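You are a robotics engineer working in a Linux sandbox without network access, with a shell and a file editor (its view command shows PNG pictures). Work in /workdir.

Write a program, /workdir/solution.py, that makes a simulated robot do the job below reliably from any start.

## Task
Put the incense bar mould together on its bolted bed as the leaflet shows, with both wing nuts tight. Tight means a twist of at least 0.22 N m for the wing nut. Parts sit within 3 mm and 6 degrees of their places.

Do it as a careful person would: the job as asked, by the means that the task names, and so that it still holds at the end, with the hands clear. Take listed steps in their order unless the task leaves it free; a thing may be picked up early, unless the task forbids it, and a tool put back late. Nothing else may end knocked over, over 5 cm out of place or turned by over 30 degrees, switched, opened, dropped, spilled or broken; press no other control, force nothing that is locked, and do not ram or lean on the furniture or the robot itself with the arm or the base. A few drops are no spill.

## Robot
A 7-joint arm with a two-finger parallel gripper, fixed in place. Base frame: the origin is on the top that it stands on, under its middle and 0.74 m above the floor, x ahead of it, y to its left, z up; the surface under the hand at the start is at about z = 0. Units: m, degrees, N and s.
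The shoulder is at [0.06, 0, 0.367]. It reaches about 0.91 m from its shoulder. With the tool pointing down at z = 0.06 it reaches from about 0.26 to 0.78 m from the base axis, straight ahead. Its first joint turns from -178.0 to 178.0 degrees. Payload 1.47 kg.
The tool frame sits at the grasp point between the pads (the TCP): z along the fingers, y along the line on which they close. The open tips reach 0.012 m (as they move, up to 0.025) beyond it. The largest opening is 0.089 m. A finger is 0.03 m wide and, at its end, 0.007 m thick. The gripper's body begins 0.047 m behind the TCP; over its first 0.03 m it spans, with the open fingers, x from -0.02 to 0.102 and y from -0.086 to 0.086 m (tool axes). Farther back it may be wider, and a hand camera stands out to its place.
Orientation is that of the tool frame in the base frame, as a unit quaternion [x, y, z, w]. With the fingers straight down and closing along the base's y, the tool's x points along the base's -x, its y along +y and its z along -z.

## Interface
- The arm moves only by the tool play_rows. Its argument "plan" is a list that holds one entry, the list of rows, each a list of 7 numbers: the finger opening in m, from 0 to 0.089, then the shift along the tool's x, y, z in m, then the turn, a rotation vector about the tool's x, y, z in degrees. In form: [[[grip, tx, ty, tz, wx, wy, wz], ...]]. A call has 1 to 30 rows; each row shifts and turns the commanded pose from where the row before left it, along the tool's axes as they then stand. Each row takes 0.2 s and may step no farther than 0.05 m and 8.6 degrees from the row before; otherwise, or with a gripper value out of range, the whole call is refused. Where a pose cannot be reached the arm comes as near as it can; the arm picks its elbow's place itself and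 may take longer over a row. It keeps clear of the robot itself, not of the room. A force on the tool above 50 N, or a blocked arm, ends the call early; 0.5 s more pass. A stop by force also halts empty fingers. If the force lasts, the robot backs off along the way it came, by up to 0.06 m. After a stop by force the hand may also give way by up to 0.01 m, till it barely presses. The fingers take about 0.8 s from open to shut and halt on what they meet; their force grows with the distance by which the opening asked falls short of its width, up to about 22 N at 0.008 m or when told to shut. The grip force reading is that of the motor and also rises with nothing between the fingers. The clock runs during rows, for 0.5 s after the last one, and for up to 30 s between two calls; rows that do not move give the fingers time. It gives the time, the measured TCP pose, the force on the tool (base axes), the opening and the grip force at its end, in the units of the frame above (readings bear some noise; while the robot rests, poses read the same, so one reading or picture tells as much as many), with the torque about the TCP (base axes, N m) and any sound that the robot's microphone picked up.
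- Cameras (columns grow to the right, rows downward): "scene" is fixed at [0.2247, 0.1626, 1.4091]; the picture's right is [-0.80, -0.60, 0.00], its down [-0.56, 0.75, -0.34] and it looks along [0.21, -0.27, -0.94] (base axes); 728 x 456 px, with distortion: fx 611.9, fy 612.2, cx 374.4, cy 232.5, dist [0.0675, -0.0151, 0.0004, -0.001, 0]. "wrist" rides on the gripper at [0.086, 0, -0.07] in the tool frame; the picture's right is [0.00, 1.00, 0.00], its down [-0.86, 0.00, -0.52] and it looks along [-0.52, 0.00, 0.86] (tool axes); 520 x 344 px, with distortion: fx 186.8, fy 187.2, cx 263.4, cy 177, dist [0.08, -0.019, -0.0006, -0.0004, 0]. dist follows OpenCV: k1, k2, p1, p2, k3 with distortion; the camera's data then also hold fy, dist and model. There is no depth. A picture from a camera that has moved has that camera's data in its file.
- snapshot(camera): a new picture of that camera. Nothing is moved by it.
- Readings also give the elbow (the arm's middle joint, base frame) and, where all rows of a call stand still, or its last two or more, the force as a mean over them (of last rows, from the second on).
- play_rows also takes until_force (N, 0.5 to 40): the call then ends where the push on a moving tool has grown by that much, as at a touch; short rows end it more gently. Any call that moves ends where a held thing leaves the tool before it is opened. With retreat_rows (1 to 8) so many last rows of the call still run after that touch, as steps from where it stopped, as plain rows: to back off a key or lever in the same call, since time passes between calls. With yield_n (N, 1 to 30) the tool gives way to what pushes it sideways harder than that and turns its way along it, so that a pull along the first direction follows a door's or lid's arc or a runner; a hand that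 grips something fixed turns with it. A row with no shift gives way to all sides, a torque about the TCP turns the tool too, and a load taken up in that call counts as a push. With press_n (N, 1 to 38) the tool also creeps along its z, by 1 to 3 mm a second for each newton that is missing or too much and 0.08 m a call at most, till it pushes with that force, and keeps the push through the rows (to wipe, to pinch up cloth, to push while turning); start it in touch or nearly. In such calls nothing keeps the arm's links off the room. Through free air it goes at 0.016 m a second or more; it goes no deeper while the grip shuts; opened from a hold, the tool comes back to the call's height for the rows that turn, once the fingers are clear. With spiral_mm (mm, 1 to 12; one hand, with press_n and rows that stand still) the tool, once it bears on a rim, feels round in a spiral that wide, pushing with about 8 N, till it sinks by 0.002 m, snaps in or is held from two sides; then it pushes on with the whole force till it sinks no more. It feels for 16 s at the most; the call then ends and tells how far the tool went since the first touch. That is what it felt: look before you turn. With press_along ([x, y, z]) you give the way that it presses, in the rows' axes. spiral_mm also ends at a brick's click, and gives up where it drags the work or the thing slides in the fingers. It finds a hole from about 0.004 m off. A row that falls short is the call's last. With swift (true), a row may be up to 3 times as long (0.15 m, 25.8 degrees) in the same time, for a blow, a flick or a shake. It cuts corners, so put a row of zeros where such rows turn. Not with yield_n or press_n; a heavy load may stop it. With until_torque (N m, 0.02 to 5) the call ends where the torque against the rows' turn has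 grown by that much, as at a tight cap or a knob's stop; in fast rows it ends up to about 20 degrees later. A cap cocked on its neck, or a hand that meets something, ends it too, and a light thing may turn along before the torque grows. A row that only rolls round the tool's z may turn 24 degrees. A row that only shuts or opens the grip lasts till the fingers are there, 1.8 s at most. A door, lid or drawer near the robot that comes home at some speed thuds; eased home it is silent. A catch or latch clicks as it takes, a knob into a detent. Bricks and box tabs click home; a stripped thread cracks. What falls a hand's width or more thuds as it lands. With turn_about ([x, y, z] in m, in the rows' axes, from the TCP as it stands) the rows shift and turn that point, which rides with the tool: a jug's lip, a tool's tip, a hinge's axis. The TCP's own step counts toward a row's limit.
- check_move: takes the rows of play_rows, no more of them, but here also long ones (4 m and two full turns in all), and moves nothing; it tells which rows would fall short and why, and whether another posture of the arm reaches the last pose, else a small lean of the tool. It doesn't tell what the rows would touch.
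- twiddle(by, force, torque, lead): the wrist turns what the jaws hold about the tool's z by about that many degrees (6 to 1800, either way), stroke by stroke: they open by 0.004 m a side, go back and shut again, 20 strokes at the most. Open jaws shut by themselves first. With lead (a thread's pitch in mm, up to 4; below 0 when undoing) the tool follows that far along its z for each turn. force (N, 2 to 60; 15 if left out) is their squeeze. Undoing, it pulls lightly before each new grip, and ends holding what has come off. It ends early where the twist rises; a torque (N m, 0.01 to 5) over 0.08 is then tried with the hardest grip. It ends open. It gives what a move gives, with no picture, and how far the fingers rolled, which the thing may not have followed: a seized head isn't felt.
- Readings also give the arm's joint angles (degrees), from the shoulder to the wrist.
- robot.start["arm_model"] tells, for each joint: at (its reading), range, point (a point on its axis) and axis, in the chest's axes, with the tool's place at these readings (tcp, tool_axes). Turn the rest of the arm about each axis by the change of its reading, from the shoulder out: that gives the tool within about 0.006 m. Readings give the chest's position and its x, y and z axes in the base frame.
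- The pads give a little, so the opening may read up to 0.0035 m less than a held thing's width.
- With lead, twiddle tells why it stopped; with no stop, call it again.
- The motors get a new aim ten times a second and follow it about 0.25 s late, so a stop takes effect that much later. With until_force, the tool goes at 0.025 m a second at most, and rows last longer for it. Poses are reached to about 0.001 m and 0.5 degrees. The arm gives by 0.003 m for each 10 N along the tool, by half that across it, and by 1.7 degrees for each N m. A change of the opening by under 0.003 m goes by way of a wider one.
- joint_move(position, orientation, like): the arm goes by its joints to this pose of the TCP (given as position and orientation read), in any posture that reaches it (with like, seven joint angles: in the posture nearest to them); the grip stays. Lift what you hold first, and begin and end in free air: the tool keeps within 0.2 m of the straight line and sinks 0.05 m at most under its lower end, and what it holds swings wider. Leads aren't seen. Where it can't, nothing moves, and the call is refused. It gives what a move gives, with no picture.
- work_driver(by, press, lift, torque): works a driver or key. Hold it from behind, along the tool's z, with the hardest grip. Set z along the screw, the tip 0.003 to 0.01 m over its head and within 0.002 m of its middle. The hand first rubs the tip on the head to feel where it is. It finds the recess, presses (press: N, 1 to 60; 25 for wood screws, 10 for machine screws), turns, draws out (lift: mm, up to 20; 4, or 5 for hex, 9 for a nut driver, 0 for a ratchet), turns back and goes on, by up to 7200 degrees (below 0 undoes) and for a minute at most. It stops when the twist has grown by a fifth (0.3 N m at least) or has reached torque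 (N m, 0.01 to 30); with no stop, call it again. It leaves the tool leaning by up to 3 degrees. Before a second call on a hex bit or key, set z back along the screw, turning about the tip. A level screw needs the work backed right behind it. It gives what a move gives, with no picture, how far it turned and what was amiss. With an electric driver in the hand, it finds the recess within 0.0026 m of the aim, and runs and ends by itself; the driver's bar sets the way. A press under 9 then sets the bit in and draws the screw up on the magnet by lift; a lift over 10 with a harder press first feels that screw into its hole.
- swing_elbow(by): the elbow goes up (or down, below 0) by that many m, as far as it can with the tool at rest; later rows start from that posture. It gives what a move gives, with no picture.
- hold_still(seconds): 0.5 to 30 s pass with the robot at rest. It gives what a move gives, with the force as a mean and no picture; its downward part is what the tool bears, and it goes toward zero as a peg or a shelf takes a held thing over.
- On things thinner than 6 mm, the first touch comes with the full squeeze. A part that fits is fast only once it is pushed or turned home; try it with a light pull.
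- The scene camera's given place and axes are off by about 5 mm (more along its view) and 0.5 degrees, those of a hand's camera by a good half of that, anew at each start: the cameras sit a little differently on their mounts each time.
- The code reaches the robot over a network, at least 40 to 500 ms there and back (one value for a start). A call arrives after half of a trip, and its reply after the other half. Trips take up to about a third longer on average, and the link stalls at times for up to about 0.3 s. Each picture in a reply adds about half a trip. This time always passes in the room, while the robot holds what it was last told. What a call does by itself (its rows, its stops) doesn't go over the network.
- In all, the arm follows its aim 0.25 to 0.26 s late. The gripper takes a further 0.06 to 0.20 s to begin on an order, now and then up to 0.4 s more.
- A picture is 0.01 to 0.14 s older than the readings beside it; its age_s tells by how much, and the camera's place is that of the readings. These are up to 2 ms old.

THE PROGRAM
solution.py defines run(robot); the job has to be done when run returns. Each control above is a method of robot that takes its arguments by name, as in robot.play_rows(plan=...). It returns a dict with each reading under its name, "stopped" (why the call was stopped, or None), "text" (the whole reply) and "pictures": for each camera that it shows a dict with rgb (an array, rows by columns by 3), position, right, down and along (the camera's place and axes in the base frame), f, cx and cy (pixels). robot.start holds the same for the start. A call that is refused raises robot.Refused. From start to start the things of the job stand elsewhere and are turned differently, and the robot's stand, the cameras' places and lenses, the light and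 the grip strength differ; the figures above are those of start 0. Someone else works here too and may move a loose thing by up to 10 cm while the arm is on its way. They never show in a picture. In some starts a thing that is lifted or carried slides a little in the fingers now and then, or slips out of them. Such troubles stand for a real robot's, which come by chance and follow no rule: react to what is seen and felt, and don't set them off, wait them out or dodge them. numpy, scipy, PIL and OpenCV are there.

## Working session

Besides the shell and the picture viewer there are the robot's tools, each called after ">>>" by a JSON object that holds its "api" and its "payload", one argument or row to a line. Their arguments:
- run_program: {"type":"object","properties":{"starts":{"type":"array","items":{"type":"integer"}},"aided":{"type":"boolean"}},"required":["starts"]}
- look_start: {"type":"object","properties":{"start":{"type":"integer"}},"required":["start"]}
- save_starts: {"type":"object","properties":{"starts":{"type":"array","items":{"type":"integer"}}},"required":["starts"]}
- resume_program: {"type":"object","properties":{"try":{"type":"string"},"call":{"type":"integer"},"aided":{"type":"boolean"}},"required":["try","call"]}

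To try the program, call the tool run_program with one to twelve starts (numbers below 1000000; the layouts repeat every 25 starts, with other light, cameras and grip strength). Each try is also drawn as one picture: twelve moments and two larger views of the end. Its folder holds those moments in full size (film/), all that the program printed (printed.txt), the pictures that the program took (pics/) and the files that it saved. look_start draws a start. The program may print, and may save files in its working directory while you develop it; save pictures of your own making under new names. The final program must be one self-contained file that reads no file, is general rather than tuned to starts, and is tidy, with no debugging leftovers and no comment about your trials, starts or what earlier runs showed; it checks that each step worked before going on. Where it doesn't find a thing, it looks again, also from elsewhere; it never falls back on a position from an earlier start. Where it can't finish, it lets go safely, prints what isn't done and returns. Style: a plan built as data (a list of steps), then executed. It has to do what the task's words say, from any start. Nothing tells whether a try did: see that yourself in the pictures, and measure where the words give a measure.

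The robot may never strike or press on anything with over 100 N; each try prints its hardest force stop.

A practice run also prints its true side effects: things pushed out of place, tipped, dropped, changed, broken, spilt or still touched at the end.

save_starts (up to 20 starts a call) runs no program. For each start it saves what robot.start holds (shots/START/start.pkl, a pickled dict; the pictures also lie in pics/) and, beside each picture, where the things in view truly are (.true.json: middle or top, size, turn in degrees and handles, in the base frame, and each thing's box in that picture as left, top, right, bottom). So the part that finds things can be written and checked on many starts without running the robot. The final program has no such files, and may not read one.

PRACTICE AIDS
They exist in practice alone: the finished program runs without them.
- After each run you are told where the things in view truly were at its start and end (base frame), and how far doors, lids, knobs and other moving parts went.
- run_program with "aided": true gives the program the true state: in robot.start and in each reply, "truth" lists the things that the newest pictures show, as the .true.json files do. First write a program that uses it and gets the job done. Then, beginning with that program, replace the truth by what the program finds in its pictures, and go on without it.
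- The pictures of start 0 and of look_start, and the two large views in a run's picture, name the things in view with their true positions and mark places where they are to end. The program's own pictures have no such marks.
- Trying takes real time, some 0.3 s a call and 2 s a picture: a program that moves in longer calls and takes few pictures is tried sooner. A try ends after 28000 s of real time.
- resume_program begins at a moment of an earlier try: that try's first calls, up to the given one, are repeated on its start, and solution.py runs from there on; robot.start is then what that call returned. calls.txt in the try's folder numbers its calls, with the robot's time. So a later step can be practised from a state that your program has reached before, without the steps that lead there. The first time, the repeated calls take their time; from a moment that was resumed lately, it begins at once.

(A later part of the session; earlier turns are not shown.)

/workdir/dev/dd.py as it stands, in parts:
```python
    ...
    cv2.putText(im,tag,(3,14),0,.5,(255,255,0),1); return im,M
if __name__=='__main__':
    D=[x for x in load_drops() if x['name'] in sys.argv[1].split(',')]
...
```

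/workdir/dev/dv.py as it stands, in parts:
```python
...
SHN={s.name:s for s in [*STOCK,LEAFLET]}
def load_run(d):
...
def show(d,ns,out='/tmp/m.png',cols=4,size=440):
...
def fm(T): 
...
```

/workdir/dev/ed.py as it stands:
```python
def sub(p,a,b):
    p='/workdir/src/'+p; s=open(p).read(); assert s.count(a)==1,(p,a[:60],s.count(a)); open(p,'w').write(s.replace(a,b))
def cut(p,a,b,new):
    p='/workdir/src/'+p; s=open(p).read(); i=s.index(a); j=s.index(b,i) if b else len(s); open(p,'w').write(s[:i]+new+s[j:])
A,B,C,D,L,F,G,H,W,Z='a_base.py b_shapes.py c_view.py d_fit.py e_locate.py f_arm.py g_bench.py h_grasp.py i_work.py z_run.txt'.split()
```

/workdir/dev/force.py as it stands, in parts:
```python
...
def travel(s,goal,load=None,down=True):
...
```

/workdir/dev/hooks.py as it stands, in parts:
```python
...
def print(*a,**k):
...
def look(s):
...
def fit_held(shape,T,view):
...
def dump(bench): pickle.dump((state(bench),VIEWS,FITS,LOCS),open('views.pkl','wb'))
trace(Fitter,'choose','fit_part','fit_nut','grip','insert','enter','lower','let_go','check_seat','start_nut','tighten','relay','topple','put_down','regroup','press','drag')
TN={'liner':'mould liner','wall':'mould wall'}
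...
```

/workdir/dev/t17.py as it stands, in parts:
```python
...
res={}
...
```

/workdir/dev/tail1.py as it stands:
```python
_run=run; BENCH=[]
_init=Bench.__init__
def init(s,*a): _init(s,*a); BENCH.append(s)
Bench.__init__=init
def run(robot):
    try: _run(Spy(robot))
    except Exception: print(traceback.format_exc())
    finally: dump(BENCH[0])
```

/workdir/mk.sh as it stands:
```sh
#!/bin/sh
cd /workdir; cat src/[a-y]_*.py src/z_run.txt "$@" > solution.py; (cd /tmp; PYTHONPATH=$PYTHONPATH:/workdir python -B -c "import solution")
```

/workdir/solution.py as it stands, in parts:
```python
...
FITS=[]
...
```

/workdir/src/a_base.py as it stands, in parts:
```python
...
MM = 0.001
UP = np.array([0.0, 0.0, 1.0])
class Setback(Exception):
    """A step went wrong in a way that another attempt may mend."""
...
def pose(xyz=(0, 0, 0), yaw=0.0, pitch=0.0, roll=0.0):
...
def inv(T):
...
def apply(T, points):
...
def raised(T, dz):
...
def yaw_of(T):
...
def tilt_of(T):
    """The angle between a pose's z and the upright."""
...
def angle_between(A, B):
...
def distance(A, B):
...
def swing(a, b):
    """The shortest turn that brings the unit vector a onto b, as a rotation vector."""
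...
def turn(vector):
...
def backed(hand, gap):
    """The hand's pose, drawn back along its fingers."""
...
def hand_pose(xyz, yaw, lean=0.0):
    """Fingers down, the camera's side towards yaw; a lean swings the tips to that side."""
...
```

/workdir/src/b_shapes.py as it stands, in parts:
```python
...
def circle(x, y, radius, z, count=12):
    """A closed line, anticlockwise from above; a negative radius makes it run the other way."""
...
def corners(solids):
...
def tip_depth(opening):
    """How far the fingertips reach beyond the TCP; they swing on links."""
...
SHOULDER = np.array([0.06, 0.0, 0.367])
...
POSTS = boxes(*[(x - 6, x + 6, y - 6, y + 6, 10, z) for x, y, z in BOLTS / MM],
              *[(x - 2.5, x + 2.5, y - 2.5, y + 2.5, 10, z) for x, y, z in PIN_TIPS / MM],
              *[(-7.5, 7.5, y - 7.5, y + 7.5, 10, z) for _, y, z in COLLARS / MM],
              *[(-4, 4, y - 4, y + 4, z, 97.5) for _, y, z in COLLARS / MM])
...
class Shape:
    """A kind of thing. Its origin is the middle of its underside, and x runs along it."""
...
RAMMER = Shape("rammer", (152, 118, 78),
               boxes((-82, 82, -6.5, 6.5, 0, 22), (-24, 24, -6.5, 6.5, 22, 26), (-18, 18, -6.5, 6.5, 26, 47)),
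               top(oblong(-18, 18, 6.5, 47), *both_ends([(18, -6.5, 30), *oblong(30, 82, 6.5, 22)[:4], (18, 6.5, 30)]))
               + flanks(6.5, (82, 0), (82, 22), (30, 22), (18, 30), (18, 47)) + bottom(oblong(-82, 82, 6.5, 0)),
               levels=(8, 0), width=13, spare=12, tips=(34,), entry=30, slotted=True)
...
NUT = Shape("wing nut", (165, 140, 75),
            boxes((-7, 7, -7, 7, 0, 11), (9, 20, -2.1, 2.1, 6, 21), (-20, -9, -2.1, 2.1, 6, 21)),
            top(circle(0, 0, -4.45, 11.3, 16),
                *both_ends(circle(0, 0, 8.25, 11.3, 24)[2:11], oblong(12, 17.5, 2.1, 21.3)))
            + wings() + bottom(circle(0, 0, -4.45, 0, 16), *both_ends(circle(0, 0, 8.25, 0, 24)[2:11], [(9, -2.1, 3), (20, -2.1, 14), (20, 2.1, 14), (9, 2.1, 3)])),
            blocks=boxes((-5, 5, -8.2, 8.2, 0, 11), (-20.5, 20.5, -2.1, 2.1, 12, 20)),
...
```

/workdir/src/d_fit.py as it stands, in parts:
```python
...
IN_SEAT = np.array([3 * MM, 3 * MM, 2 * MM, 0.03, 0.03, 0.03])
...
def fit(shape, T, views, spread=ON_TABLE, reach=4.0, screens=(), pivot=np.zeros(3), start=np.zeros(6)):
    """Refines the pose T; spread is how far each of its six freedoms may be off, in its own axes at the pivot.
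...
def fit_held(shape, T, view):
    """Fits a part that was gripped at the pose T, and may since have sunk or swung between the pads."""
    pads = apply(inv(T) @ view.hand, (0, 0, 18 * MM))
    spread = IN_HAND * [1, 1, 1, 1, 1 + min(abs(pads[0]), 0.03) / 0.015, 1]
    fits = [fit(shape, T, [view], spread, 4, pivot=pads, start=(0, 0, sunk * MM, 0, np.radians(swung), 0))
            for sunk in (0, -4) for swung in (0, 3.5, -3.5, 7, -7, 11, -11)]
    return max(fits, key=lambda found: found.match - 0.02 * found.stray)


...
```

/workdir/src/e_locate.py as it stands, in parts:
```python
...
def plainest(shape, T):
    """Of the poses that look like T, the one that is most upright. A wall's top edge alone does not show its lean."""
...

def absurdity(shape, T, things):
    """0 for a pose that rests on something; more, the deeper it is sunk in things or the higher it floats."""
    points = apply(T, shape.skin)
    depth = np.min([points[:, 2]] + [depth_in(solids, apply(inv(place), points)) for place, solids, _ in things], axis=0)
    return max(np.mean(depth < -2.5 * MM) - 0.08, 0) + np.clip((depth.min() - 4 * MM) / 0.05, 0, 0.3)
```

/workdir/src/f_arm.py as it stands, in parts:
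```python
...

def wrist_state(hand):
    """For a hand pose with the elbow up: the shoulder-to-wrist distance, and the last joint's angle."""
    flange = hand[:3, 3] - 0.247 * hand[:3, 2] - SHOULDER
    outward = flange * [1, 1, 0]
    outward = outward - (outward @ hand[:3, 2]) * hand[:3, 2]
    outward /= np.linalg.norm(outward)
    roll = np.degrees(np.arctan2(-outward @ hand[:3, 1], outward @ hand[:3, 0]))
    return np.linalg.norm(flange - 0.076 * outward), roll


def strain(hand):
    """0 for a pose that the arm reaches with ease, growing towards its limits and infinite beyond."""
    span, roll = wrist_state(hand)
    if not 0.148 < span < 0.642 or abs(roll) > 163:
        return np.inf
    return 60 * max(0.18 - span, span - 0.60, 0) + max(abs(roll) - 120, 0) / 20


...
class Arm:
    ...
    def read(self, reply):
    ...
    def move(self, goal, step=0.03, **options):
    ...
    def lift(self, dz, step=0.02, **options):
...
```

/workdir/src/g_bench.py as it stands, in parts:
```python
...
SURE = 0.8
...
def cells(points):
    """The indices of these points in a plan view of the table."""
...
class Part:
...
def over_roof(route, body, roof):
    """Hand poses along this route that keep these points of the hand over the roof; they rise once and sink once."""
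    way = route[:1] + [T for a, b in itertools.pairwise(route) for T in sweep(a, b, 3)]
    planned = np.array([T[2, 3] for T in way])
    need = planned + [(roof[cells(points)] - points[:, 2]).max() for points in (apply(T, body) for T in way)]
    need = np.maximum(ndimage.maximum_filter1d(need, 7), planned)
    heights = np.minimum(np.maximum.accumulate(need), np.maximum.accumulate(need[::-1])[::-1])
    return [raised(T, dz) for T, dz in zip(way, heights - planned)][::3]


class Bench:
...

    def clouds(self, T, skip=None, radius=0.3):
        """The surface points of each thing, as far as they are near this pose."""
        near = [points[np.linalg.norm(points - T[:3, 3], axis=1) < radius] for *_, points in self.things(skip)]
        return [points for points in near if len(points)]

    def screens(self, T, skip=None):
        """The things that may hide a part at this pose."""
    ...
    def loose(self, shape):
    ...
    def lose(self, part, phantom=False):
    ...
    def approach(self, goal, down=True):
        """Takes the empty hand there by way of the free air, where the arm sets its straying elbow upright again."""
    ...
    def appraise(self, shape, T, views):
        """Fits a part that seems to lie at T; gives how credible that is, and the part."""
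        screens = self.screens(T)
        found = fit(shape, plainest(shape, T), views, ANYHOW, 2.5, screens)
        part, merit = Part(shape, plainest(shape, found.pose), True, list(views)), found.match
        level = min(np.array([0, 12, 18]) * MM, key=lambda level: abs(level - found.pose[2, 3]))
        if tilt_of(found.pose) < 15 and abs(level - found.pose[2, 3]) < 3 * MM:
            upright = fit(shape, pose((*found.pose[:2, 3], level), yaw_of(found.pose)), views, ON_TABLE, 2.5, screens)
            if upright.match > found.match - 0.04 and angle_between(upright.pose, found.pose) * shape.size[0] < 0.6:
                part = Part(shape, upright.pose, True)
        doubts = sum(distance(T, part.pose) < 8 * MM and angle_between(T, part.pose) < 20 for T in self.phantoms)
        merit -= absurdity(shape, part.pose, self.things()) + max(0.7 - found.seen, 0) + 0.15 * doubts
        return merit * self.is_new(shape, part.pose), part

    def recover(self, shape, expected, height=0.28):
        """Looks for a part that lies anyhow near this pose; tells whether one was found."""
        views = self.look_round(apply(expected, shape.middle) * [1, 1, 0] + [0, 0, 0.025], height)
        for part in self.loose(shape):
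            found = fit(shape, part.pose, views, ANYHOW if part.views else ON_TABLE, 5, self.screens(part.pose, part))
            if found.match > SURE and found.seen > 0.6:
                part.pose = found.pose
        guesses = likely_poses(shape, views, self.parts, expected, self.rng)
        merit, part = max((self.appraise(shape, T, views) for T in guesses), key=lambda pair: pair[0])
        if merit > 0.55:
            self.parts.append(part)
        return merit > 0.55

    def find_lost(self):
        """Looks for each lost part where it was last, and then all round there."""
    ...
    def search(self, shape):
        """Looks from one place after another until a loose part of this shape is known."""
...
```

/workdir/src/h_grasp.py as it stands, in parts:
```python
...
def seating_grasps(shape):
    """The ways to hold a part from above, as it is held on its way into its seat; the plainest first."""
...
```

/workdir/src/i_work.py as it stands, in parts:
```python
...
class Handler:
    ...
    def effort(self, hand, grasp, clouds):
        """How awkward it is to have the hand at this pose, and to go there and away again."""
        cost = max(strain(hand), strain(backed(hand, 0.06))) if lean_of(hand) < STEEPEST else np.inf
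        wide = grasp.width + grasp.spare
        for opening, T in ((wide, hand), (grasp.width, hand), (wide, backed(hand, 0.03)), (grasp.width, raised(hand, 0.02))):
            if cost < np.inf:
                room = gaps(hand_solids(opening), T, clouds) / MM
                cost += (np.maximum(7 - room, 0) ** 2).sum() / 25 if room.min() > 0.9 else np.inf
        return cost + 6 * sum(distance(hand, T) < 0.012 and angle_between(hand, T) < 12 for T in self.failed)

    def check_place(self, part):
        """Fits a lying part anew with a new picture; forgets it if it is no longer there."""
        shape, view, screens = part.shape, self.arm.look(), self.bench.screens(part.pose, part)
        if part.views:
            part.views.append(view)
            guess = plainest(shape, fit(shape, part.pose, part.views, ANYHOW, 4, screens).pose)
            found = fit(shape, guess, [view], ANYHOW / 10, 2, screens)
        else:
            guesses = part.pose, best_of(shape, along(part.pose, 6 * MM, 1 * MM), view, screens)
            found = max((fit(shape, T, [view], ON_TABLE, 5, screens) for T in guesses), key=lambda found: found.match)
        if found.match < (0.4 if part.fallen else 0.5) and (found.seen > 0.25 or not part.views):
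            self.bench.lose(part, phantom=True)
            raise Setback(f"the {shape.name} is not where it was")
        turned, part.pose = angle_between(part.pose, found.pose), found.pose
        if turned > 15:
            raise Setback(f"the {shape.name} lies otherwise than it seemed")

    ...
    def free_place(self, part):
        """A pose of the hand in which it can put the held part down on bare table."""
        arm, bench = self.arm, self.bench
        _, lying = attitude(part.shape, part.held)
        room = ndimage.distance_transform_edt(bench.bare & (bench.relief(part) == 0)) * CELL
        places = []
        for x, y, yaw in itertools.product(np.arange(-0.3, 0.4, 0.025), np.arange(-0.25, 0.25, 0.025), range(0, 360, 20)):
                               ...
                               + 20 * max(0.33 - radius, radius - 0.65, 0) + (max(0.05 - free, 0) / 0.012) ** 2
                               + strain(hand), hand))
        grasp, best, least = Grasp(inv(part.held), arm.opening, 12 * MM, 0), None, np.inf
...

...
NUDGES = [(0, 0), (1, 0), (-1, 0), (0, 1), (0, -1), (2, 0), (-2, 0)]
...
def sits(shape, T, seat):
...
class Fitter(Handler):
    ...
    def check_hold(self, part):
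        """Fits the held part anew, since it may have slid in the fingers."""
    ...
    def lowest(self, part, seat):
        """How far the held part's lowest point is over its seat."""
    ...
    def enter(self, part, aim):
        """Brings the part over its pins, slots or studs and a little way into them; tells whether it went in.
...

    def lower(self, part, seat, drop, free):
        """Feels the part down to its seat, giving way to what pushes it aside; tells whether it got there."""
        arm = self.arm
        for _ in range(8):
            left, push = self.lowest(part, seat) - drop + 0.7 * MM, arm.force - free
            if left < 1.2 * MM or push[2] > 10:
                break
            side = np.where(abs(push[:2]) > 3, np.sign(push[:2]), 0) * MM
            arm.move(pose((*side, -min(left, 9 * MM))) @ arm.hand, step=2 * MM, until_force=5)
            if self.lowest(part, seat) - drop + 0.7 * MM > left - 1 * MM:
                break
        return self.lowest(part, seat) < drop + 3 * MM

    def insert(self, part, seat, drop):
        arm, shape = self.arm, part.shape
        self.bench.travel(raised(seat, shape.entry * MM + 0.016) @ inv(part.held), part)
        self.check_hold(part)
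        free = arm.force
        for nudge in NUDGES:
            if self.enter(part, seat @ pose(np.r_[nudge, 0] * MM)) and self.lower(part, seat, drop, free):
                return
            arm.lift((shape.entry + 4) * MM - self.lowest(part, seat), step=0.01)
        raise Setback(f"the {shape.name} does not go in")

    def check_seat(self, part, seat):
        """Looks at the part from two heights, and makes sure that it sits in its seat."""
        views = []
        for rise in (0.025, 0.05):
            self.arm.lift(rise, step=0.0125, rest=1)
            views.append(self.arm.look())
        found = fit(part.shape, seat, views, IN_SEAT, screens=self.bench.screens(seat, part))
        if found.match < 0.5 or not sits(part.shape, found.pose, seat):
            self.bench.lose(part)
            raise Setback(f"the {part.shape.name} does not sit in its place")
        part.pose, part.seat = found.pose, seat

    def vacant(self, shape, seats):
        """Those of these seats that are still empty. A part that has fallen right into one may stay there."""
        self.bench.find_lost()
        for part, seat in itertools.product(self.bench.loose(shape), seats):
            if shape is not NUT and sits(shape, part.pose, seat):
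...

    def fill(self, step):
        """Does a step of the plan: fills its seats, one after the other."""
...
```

View /workdir/runs/020_start13/film/11_1154s.png

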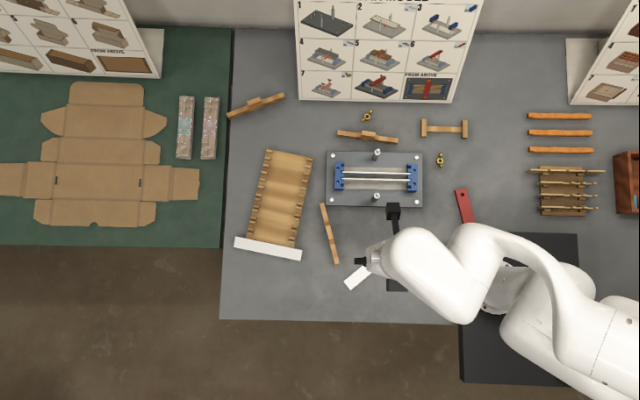

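```bash
cd /workdir && cat > /tmp/e1.py <<'EOF'
exec(open('/workdir/dev/ed.py').read())
# wrist model
cut(F,'def wrist_state(hand):','def strain(hand):','''WRIST_RADIUS = 0.065


def wrist_of(hand):
    """Where the arm's wrist is for this hand pose, with the elbow up, and the direction from it to the hand."""
    flange = hand[:3, 3] - 0.247 * hand[:3, 2]
    outward = (flange - SHOULDER) * [1, 1, 0]
    outward = outward - (outward @ hand[:3, 2]) * hand[:3, 2]
    outward /= np.linalg.norm(outward)
    return flange - 0.076 * outward, outward


def wrist_state(hand):
    """The distance from the shoulder to the wrist, and the last joint's angle."""
    wrist, outward = wrist_of(hand)
    return np.linalg.norm(wrist - SHOULDER), np.degrees(np.arctan2(-outward @ hand[:3, 1], outward @ hand[:3, 0]))


''')
sub(G,'''    need = planned + [(roof[cells(points)] - points[:, 2]).max() for points in (apply(T, body) for T in way)]
''','''    ball = np.vstack([circle(0, 0, np.cos(a), -np.sin(a)) for a in (0.3, 0.7, 1.1, 1.5)]) * WRIST_RADIUS
    bodies = (np.vstack([apply(T, body), wrist_of(T)[0] + ball]) for T in way)
    need = planned + [(roof[cells(points)] - points[:, 2]).max() for points in bodies]
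''')
sub(G,'def clouds(self, T, skip=None, radius=0.3):','def clouds(self, T, skip=None, radius=0.36):')
sub(W,'''        wide = grasp.width + grasp.spare
        for opening, T in''','''        wrist, wide = wrist_of(backed(hand, 0.03))[0], grasp.width + grasp.spare
        if min(wrist[2], *(np.linalg.norm(points - wrist, axis=1).min() for points in clouds), 1) < WRIST_RADIUS + 0.012:
            return np.inf
        for opening, T in''')
# resting poses
sub(L,'''def absurdity(''','''def rested(shape, T):
    """T, or the pose in which the part lies flat on the table, if that is nearly the same."""
    if shape is NUT and abs(T[2, 2]) < 0.17:    # on its side, it rests on its hub and one wing
        tip = swing(T[:3, 2], np.cross(UP, np.cross(T[:3, 2], UP)) / np.hypot(*T[:2, 2]))
        return pose(apply(T, shape.middle)) @ turn(tip) @ pose(-apply(T, shape.middle)) @ T
    axis, middle, tips = abs(T[2, :3]).argmax(), apply(T, shape.middle), corners(shape.solids)
    flat = pose(middle) @ turn(swing(T[:3, axis] * np.sign(T[2, axis]), UP)) @ pose(-middle) @ T
    flat = raised(flat, -apply(flat, tips)[:, 2].min())
    return flat if abs(apply(flat, tips) - apply(T, tips)).max() < 2.6 * MM else T


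def absurdity(''')
sub(G,"Part(shape, plainest(shape, found.pose), True, list(views))","Part(shape, rested(shape, plainest(shape, found.pose)), True, list(views))")
sub(G,'''            if found.match > SURE and found.seen > 0.6:
                part.pose = found.pose''','''            if found.match > SURE and found.seen > 0.6:
                part.pose = rested(shape, found.pose)''')
sub(W,"angle_between(part.pose, found.pose), found.pose\n","angle_between(part.pose, found.pose), rested(shape, found.pose)\n")
# slides in the hand
sub(D,"for sunk in (0, -4) for swung in","for sunk in (0, -4, 4, -8, 8) for swung in")
EOF
python /tmp/e1.py; cat > dev/t29.py <<'EOF'
exec(open('/workdir/dev/dd.py').read())
# check_seat with several hypotheses
for d in sorted(glob.glob('/workdir/runs/01[4-9]_*')+glob.glob('/workdir/runs/02*')):
    d=d.split('/')[-1]
    try: st,V,FITS=load_run(d)
    except Exception: continue
    for fn,name,vs,T,P,m,s in FITS:
        if fn=='check_seat' and name=='rammer':
            sh=SHN[name]; views=[V[n] for n in vs]; res=[]
            for up,pitch in [(0,0),(6,0),(12,0),(6,4),(6,-4),(12,8),(12,-8),(17,11),(17,-11)]:
                f=fit(sh,T@pose((0,0,up*MM),pitch=pitch),views,IN_SEAT,screens=[(st['bed'],POSTS)]); res.append((f.match,f.pose))
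            b=max(res,key=lambda r:r[0])
            print(d,vs,'%.2f'%res[0][0],fm(inv(T)@res[0][1]),'| %.2f'%b[0],fm(inv(T)@b[1]) if distance(b[1],res[0][1])>.001 else '')
EOF
python dev/t29.py
```

```text
Traceback (most recent call last):
  File "/workdir/dev/t29.py", line 1, in <module>
    exec(open('/workdir/dev/dd.py').read())
    ~~~~^^^^^^^^^^^^^^^^^^^^^^^^^^^^^^^^^^^
  File "<string>", line 22, in <module>
IndexError: list index out of range
```

```bash
cd /workdir && sed -i "s/^if __name__=='__main__':/if 0:/" dev/dd.py && time python dev/t29.py
```

```text
014_start0 [222, 224] 0.80 [0.7 1.  0. ] [ 0.2 -0.3  0.3] | 0.82 
014_start0 [247, 249] 0.85 [-0.4  0.9  0.3] [ 0.2  0.4 -0.2] | 0.85 
014_start0 [272, 274] 0.77 [0.2 1.6 0. ] [ 1.9  0.3 -0. ] | 0.77 
014_start1 [271, 273] 0.78 [-0.  -1.2 -0.7] [-1.4 -0.3  0.1] | 0.78 
014_start1 [294, 296] 0.89 [ 0.8 -0.7 -0.2] [-1.  -0.4 -0. ] | 0.89 
014_start2 [213, 215] 0.82 [-0.4  1.5 -0.7] [ 1.5 -0.5  0.1] | 0.82 
014_start2 [234, 236] 0.86 [-0.1 -1.1  0.1] [-1.1 -0.2  0. ] | 0.86 
014_start2 [258, 260] 0.74 [ 1.  -1.6 -0.2] [-1.4 -0.4  0.1] | 0.77 
015_start2 [213, 215] 0.87 [1.2 1.6 0.1] [ 0.8 -0.3 -0.2] | 0.87 
015_start2 [241, 243] 0.71 [1.5 0.4 0.3] [ 0.1 -0.2  1. ] | 0.73 [ 1.3 -1.2  0.7] [-1.8 -0.3  0. ]
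015_start2 [263, 265] 0.82 [0.1 2.  0.1] [ 1.5 -0.5  0.1] | 0.82 
016_start18 [283, 285] 0.63 [ 1.5 -0.6 -0.2] [-0.3 -0.4  0.7] | 0.67 
017_start10 [298, 300] 0.81 [-1.   1.2 -0.4] [ 1.6  0.2 -0.2] | 0.81 
017_start10 [364, 366] 0.84 [-0.9  1.2 -0.1] [ 0.8  0.3 -0.1] | 0.85 
017_start10 [390, 392] 0.74 [-0.9  1.2 -0.2] [ 1.4  0.4 -0. ] | 0.75 
017_start11 [416, 418] 0.77 [-0.6 -1.6 -0.6] [-1.8  0.3  0.4] | 0.78 
017_start11 [442, 444] 0.60 [-0.8 -2.2  0.3] [-1.3  0.3  0.4] | 0.60 
017_start11 [464, 466] 0.67 [-0.9  0.8 -0.3] [0.6 0.  0.2] | 0.67 
017_start2 [336, 338] 0.85 [ 1.7  1.7 -0.1] [ 0.7 -0.4 -0. ] | 0.85 
017_start2 [362, 364] 0.79 [ 1.2 -1.3  0.1] [-0.7  0.  -0. ] | 0.79 
017_start2 [386, 388] 0.77 [ 0.3  0.6 -0.5] [ 0.6 -0.3  0. ] | 0.77 
017_start20 [273, 275] 0.54 [-1.7 -1.1 -0. ] [-0.9  0.5  0.5] | 0.54 
017_start20 [299, 301] 0.70 [-1.1  1.1 -0.6] [ 0.9  0.5 -0. ] | 0.70 
017_start20 [323, 325] 0.70 [-1.5  1.1 -0.4] [ 1.4  0.5 -0.1] | 0.71 
017_start8 [389, 391] 0.66 [-1.8  1.2 -0.8] [1.7 0.4 0. ] | 0.68 
017_start8 [418, 420] 0.86 [ 1.2 -0.8  0.2] [-0.1 -0.4 -0.2] | 0.86 
017_start8 [452, 454] 0.72 [1.  1.2 0.4] [ 1.5  0.3 -0.3] | 0.72 
020_start10 [433, 435] 0.76 [ 1.2  0.2 -0.5] [ 0.5 -0.2  1. ] | 0.76 
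020_start10 [459, 461] 0.76 [-1.   0.8 -0.7] [1.2 0.4 0.1] | 0.77 
020_start10 [483, 485] 0.70 [-0.3  1.7 -0.1] [ 1.8  0.2 -0. ] | 0.70 
020_start11 [485, 487] 0.75 [ 1.5 -1.7 -0.3] [-1.3 -0.3  0. ] | 0.75 
020_start11 [556, 558] 0.68 [ 1.4 -1.4 -1.7] [-0.2 -2.5 -0.2] | 0.72 [ 6.2 -1.6 13.3] [ -0.5 -10.1  -0.1]
020_start11 [674, 676] 0.54 [ 0.9  0.  -0.6] [-0.2  0.2  0.2] | 0.58 
020_start5 [421, 423] 0.66 [ 0.6 -2.  -0.2] [-1.9 -0.1 -0.1] | 0.66 
020_start5 [471, 473] 0.81 [ 1.7 -1.4 -0.1] [-1.2 -0.2 -0.1] | 0.81 
020_start5 [503, 505] 0.82 [ 1.6 -1.5  0.1] [-0.4 -0.3 -0.1] | 0.82 
020_start7 [386, 388] 0.75 [-1.6  1.9 -0.6] [2.  0.2 0. ] | 0.75 
020_start7 [421, 423] 0.85 [-0.6  1.  -0.5] [ 1.3  0.5 -0. ] | 0.85 
020_start7 [444, 446] 0.87 [-1.   1.7  0.1] [ 0.7  0.2 -0.1] | 0.87 
020_start8 [333, 335] 0.65 [ 1.   0.2 -0.4] [ 0.5 -0.3  1. ] | 0.65 
020_start8 [364, 366] 0.64 [ 0.5 -1.1 -0.4] [-1.8 -0.2 -0.1] | 0.64 
020_start8 [393, 395] 0.74 [ 1.4 -0.1 -0.6] [-0.2  0.  -0. ] | 0.74 
real	0m58.685s
user	0m48.066s
sys	0m7.361s
```

```bash
cd /workdir && cat > /tmp/t.py <<'EOF'
exec(open('/workdir/dev/dd.py').read())
show('020_start11',[544,556,558,674,676,501],cols=3,size=440)
st,V,FITS=load_run('020_start11')
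for fn,name,vs,T,P,m,s in FITS:
    if fn=='check_hold' and vs[0] in (499,501,532,544,652):
        f=fit_held(RAMMER,T,V[vs[0]]); print(vs,m,f.match,fm(inv(T)@f.pose),tilt_of(f.pose))
EOF
python /tmp/t.py
```

```text
[499] 0.6647720208338312 0.7548259391846643 [0.3 0.4 7.9] [-0.   0.4 -0. ] 0.40705414326087735
[501] 0.7598881769664656 0.8264754251069392 [1.4 0.2 8.9] [-0.1  0.3 -0.1] 6.534031075070197
[532] 0.7251652803755643 0.8224221324546577 [0.5 0.5 8. ] [ 0.   0.4 -0. ] 5.432022840356553
[544] 0.6189852988576171 0.6189852988575955 [-0.2  0.5 -1.7] [ 0.  -1.8  0.5] 8.464755900719345
[652] 0.759629939260882 0.7578370049445813 [ 1.1 -0.7 -3.8] [-0.1 -1.6  0.1] 1.40728242264117
```

View /tmp/m.png

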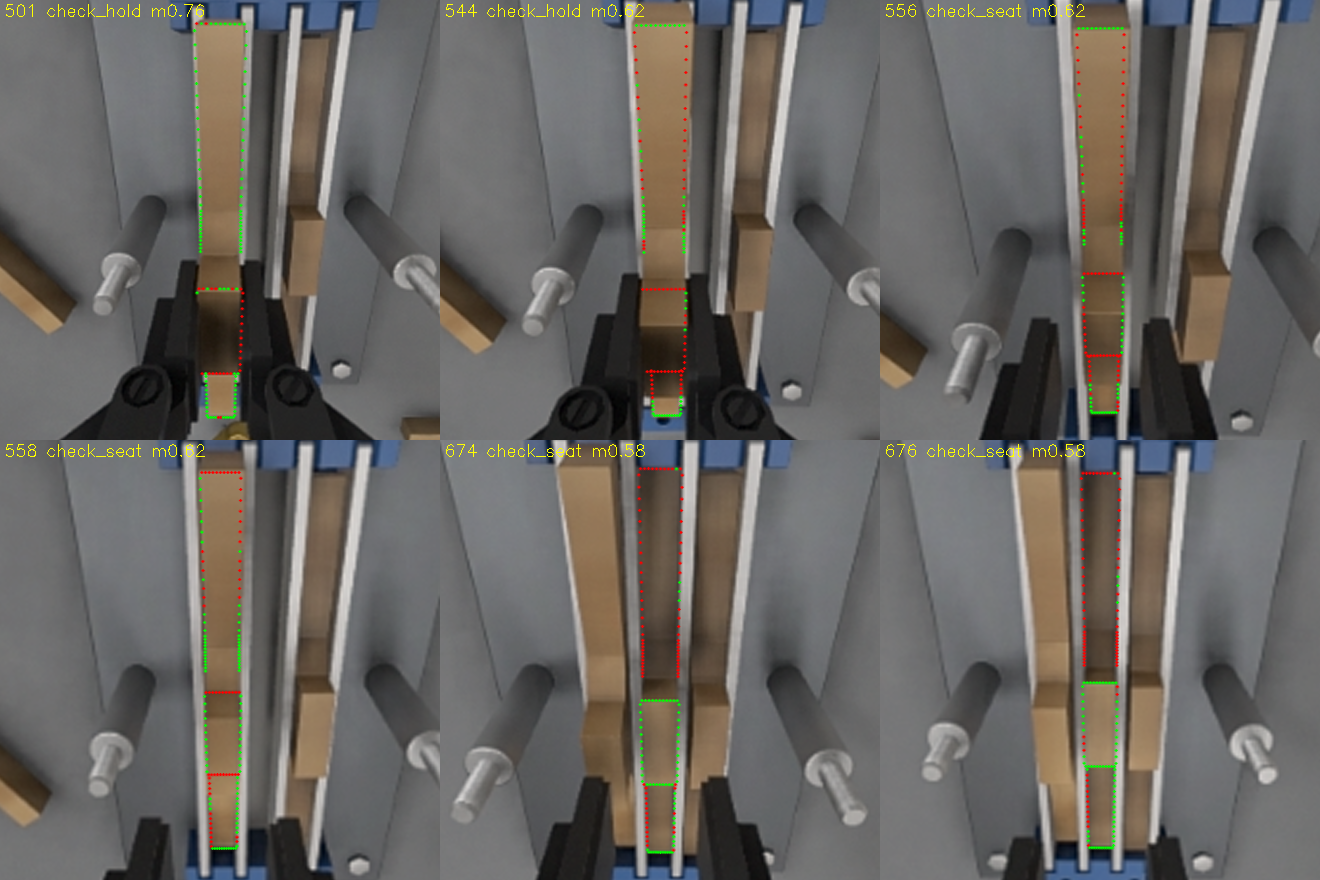

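```bash
cd /workdir && cat > dev/t29.py <<'EOF'
exec(open('/workdir/dev/dd.py').read())
HANDLE=Shape("rammer",RAMMER.paint,RAMMER.solids,RAMMER.faces[:1])
out=[]
for d in sorted(glob.glob('/workdir/runs/01[4-9]_*')+glob.glob('/workdir/runs/02*')):
    d=d.split('/')[-1]
    try: st,V,FITS=load_run(d)
    except Exception: continue
    for fn,name,vs,T,P,m,s in FITS:
        if fn=='check_seat' and name=='rammer':
            views=[V[n] for n in vs]; f=fit(HANDLE,P,views,IN_SEAT/3,2)
            out.append((f.match,d,vs,m,fm(inv(T)@f.pose)))
for o in sorted(out)[:14]: print('%.2f'%o[0],*o[1:3],'%.2f'%o[3],o[4])
EOF
python dev/t29.py; python - <<'EOF'
import glob,re,numpy as np,collections
D=collections.defaultdict(list)
for f in glob.glob('/workdir/runs/01[4-9]*/log.txt')+glob.glob('/workdir/runs/02*/log.txt'):
    cur=None
    for l in open(f):
        if l.startswith('lower '): cur=l[6:].strip(); ts=[]
        elif cur and '-> lower' in l:
            if len(ts)>1: D[cur,l.split()[-1]].append(round(max(ts[:-1]),2))
            cur=None
        elif cur:
            m=re.search(r' T (\[[^]]*\])',l)
            if m: ts.append(float(np.hypot(*eval(m[1])[:2])))
for k,v in sorted(D.items()): print(k,len(v),sorted(v)[-10:])
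EOF
```

```text
0.54 020_start11 [556, 558] 0.62 [ 1.4 -0.9 -1.6] [ 0.4 -2.2  0.1]
0.67 017_start11 [442, 444] 0.62 [-0.9 -2.4  0.2] [-1.8  0.2  0.3]
0.68 017_start20 [273, 275] 0.55 [-1.8 -1.5 -0.1] [-1.5  0.5  0.5]
0.74 017_start2 [362, 364] 0.85 [ 1.3 -0.9  0.4] [-0.1 -0.2  0. ]
0.77 014_start2 [213, 215] 0.73 [-0.6  1.6 -0.3] [ 1.8 -0.5  0.2]
0.78 017_start20 [299, 301] 0.80 [-1.3  0.8 -0.6] [0.7 0.8 0.2]
0.78 014_start2 [234, 236] 0.85 [ 0.1 -1.3 -0.2] [-1.6 -0.2  0.2]
0.79 020_start7 [386, 388] 0.79 [-1.5  1.6 -0.5] [ 1.7  0.3 -0. ]
0.80 017_start11 [416, 418] 0.79 [-0.7 -1.8 -0.6] [-2.2  0.3  0.5]
0.80 015_start2 [213, 215] 0.85 [1.1 1.2 0.3] [ 0.4 -0.3 -0.4]
0.81 015_start2 [241, 243] 0.74 [1.4 0.5 0.4] [ 0.2 -0.2  1.1]
0.81 017_start2 [336, 338] 0.86 [ 1.9  1.4 -0.1] [ 0.5 -0.6 -0.2]
0.82 016_start18 [283, 285] 0.67 [ 1.6  0.7 -0.4] [ 1.2 -0.5 -0. ]
0.82 020_start11 [485, 487] 0.69 [ 1.7  0.8 -0.3] [ 1.7 -0.5 -1. ]
('end comb', 'True') 55 [0.08, 0.08, 0.09, 0.09, 0.09, 0.09, 0.1, 0.11, 0.11, 0.14]
('liner', 'True') 28 [0.07, 0.08, 0.08, 0.08, 0.08, 0.09, 0.09, 0.09, 0.1, 0.13]
('press bar', 'False') 64 [0.08, 0.08, 0.08, 0.08, 0.08, 0.09, 0.17, 0.18, 0.24, 0.24]
('press bar', 'True') 12 [0.01, 0.01, 0.03, 0.04, 0.04, 0.04, 0.04, 0.04, 0.05, 0.05]
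('rammer', 'False') 8 [0.01, 0.02, 0.04, 0.05, 0.06, 0.12, 0.13, 0.29]
('rammer', 'True') 36 [0.07, 0.07, 0.07, 0.08, 0.09, 0.09, 0.09, 0.1, 0.1, 0.2]
('wall', 'False') 79 [0.18, 0.18, 0.21, 0.24, 0.25, 0.28, 0.32, 0.34, 0.34, 0.39]
('wall', 'True') 82 [0.09, 0.09, 0.1, 0.1, 0.11, 0.13, 0.13, 0.14, 0.19, 0.19]
```

```bash
cd /workdir && cat > /tmp/e1.py <<'EOF'
exec(open('/workdir/dev/ed.py').read())
sub(D,"found.match - 0.02 * found.stray)","found.match - 0.02 * min(found.stray, 4))")
cut(W,'    def lower(self','    def fill(self','''    def lower(self, part, seat, drop, free):
        """Feels the part down to its seat, giving way to what pushes it aside; tells whether it got there."""
        arm = self.arm
        drop += max((inv(part.gripped) - inv(part.held))[2, 3] - 2 * MM, 0)     # it may have slid up into the hand
        for _ in range(8):
            left, push = self.lowest(part, seat) - drop + 0.7 * MM, arm.force - free
            if left < 1.2 * MM or push[2] > 10 or np.hypot(*arm.torque[:2]) > 0.2:
                break
            side = np.where(abs(push[:2]) > 3, np.sign(push[:2]), 0) * MM
            arm.move(pose((*side, -min(left, 9 * MM))) @ arm.hand, step=2 * MM, until_force=5)
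            if self.lowest(part, seat) - drop + 0.7 * MM > left - 1 * MM:
                break
        return self.lowest(part, seat) < drop + 3 * MM

    def insert(self, part, seat, drop):
        arm, shape = self.arm, part.shape
        self.bench.travel(raised(seat, shape.entry * MM + 0.016) @ inv(part.held), part)
        self.check_hold(part)
        free, held = arm.force, part.held
        for nudge in NUDGES:
            if self.enter(part, seat @ pose(np.r_[nudge, 0] * MM)) and self.lower(part, seat, drop, free):
                return
            arm.lift((shape.entry + 4) * MM - self.lowest(part, seat), step=0.01, rest=1)
            self.check_hold(part)
            if distance(part.held, held) > 5 * MM or angle_between(part.held, held) > 4:
                break
        raise Setback(f"the {shape.name} does not go in")

    def feels_seated(self, shape, seat):
        """Touches the top of a part in this seat with shut fingers; tells whether it is at the right height."""
        arm = self.arm
        touch = backed(hand_pose(apply(seat, (0, 0, shape.size[2])), yaw_of(arm.hand)), tip_depth(0))
        arm.grip = 0.0
        arm.move(raised(touch, 0.025), step=0.015, rest=2)
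        touched = arm.lift(-0.03, step=3 * MM, until_force=5)
        felt = touched and abs(arm.hand[2, 3] - touch[2, 3]) < 2.5 * MM
        arm.lift(0.03)
        return felt

    def check_seat(self, part, seat):
        """Makes sure that the part sits in its seat: from two heights, and by touch if it is sunk in shadow."""
        shape, views = part.shape, []
        for rise in (0.025, 0.05):
            self.arm.lift(rise, step=0.0125, rest=1)
            views.append(self.arm.look())
        found = fit(shape, seat, views, IN_SEAT, screens=self.bench.screens(seat, part))
        if not (self.feels_seated(shape, seat) if shape is RAMMER else found.match > 0.6 and sits(shape, found.pose, seat)):
            self.bench.lose(part, phantom=True)
            raise Setback(f"the {shape.name} does not sit in its place")
        part.pose, part.seat = found.pose, seat

    def vacant(self, shape, seats):
        """Those of these seats that are still empty. A part that has fallen right into one may stay there."""
        self.bench.find_lost()
        for part, seat in itertools.product(self.bench.loose(shape), seats):
            if shape is not NUT and sits(shape, part.pose, seat):
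                hands = [seat @ grasp.hand for grasp in seating_grasps(shape)[:2]]
                self.bench.approach(min(hands, key=strain), down=False)
                self.check_seat(part, seat)
        taken = [part.seat for part in self.bench.parts if part.shape is shape and part.seat is not None]
        return [seat for seat in seats if not any(distance(seat, other) < 1 * MM for other in taken)]

''')
sub(W,'''                               + strain(hand), hand))''','''                               + strain(hand) + 4 * (tilt_of(T) > 60 and angle_between(T, part.pose) < 50), hand))''')
sub(W,'''    def insert(self, part, seat, drop):''','''    def insert(self, part, seat, drop):''')
EOF
python /tmp/e1.py; sed -i "s/'press','drag'/'feels_seated','drag'/" dev/hooks.py; ./mk.sh dev/hooks.py dev/tail1.py; python -c "import solution"
```

```text
(no output)
```

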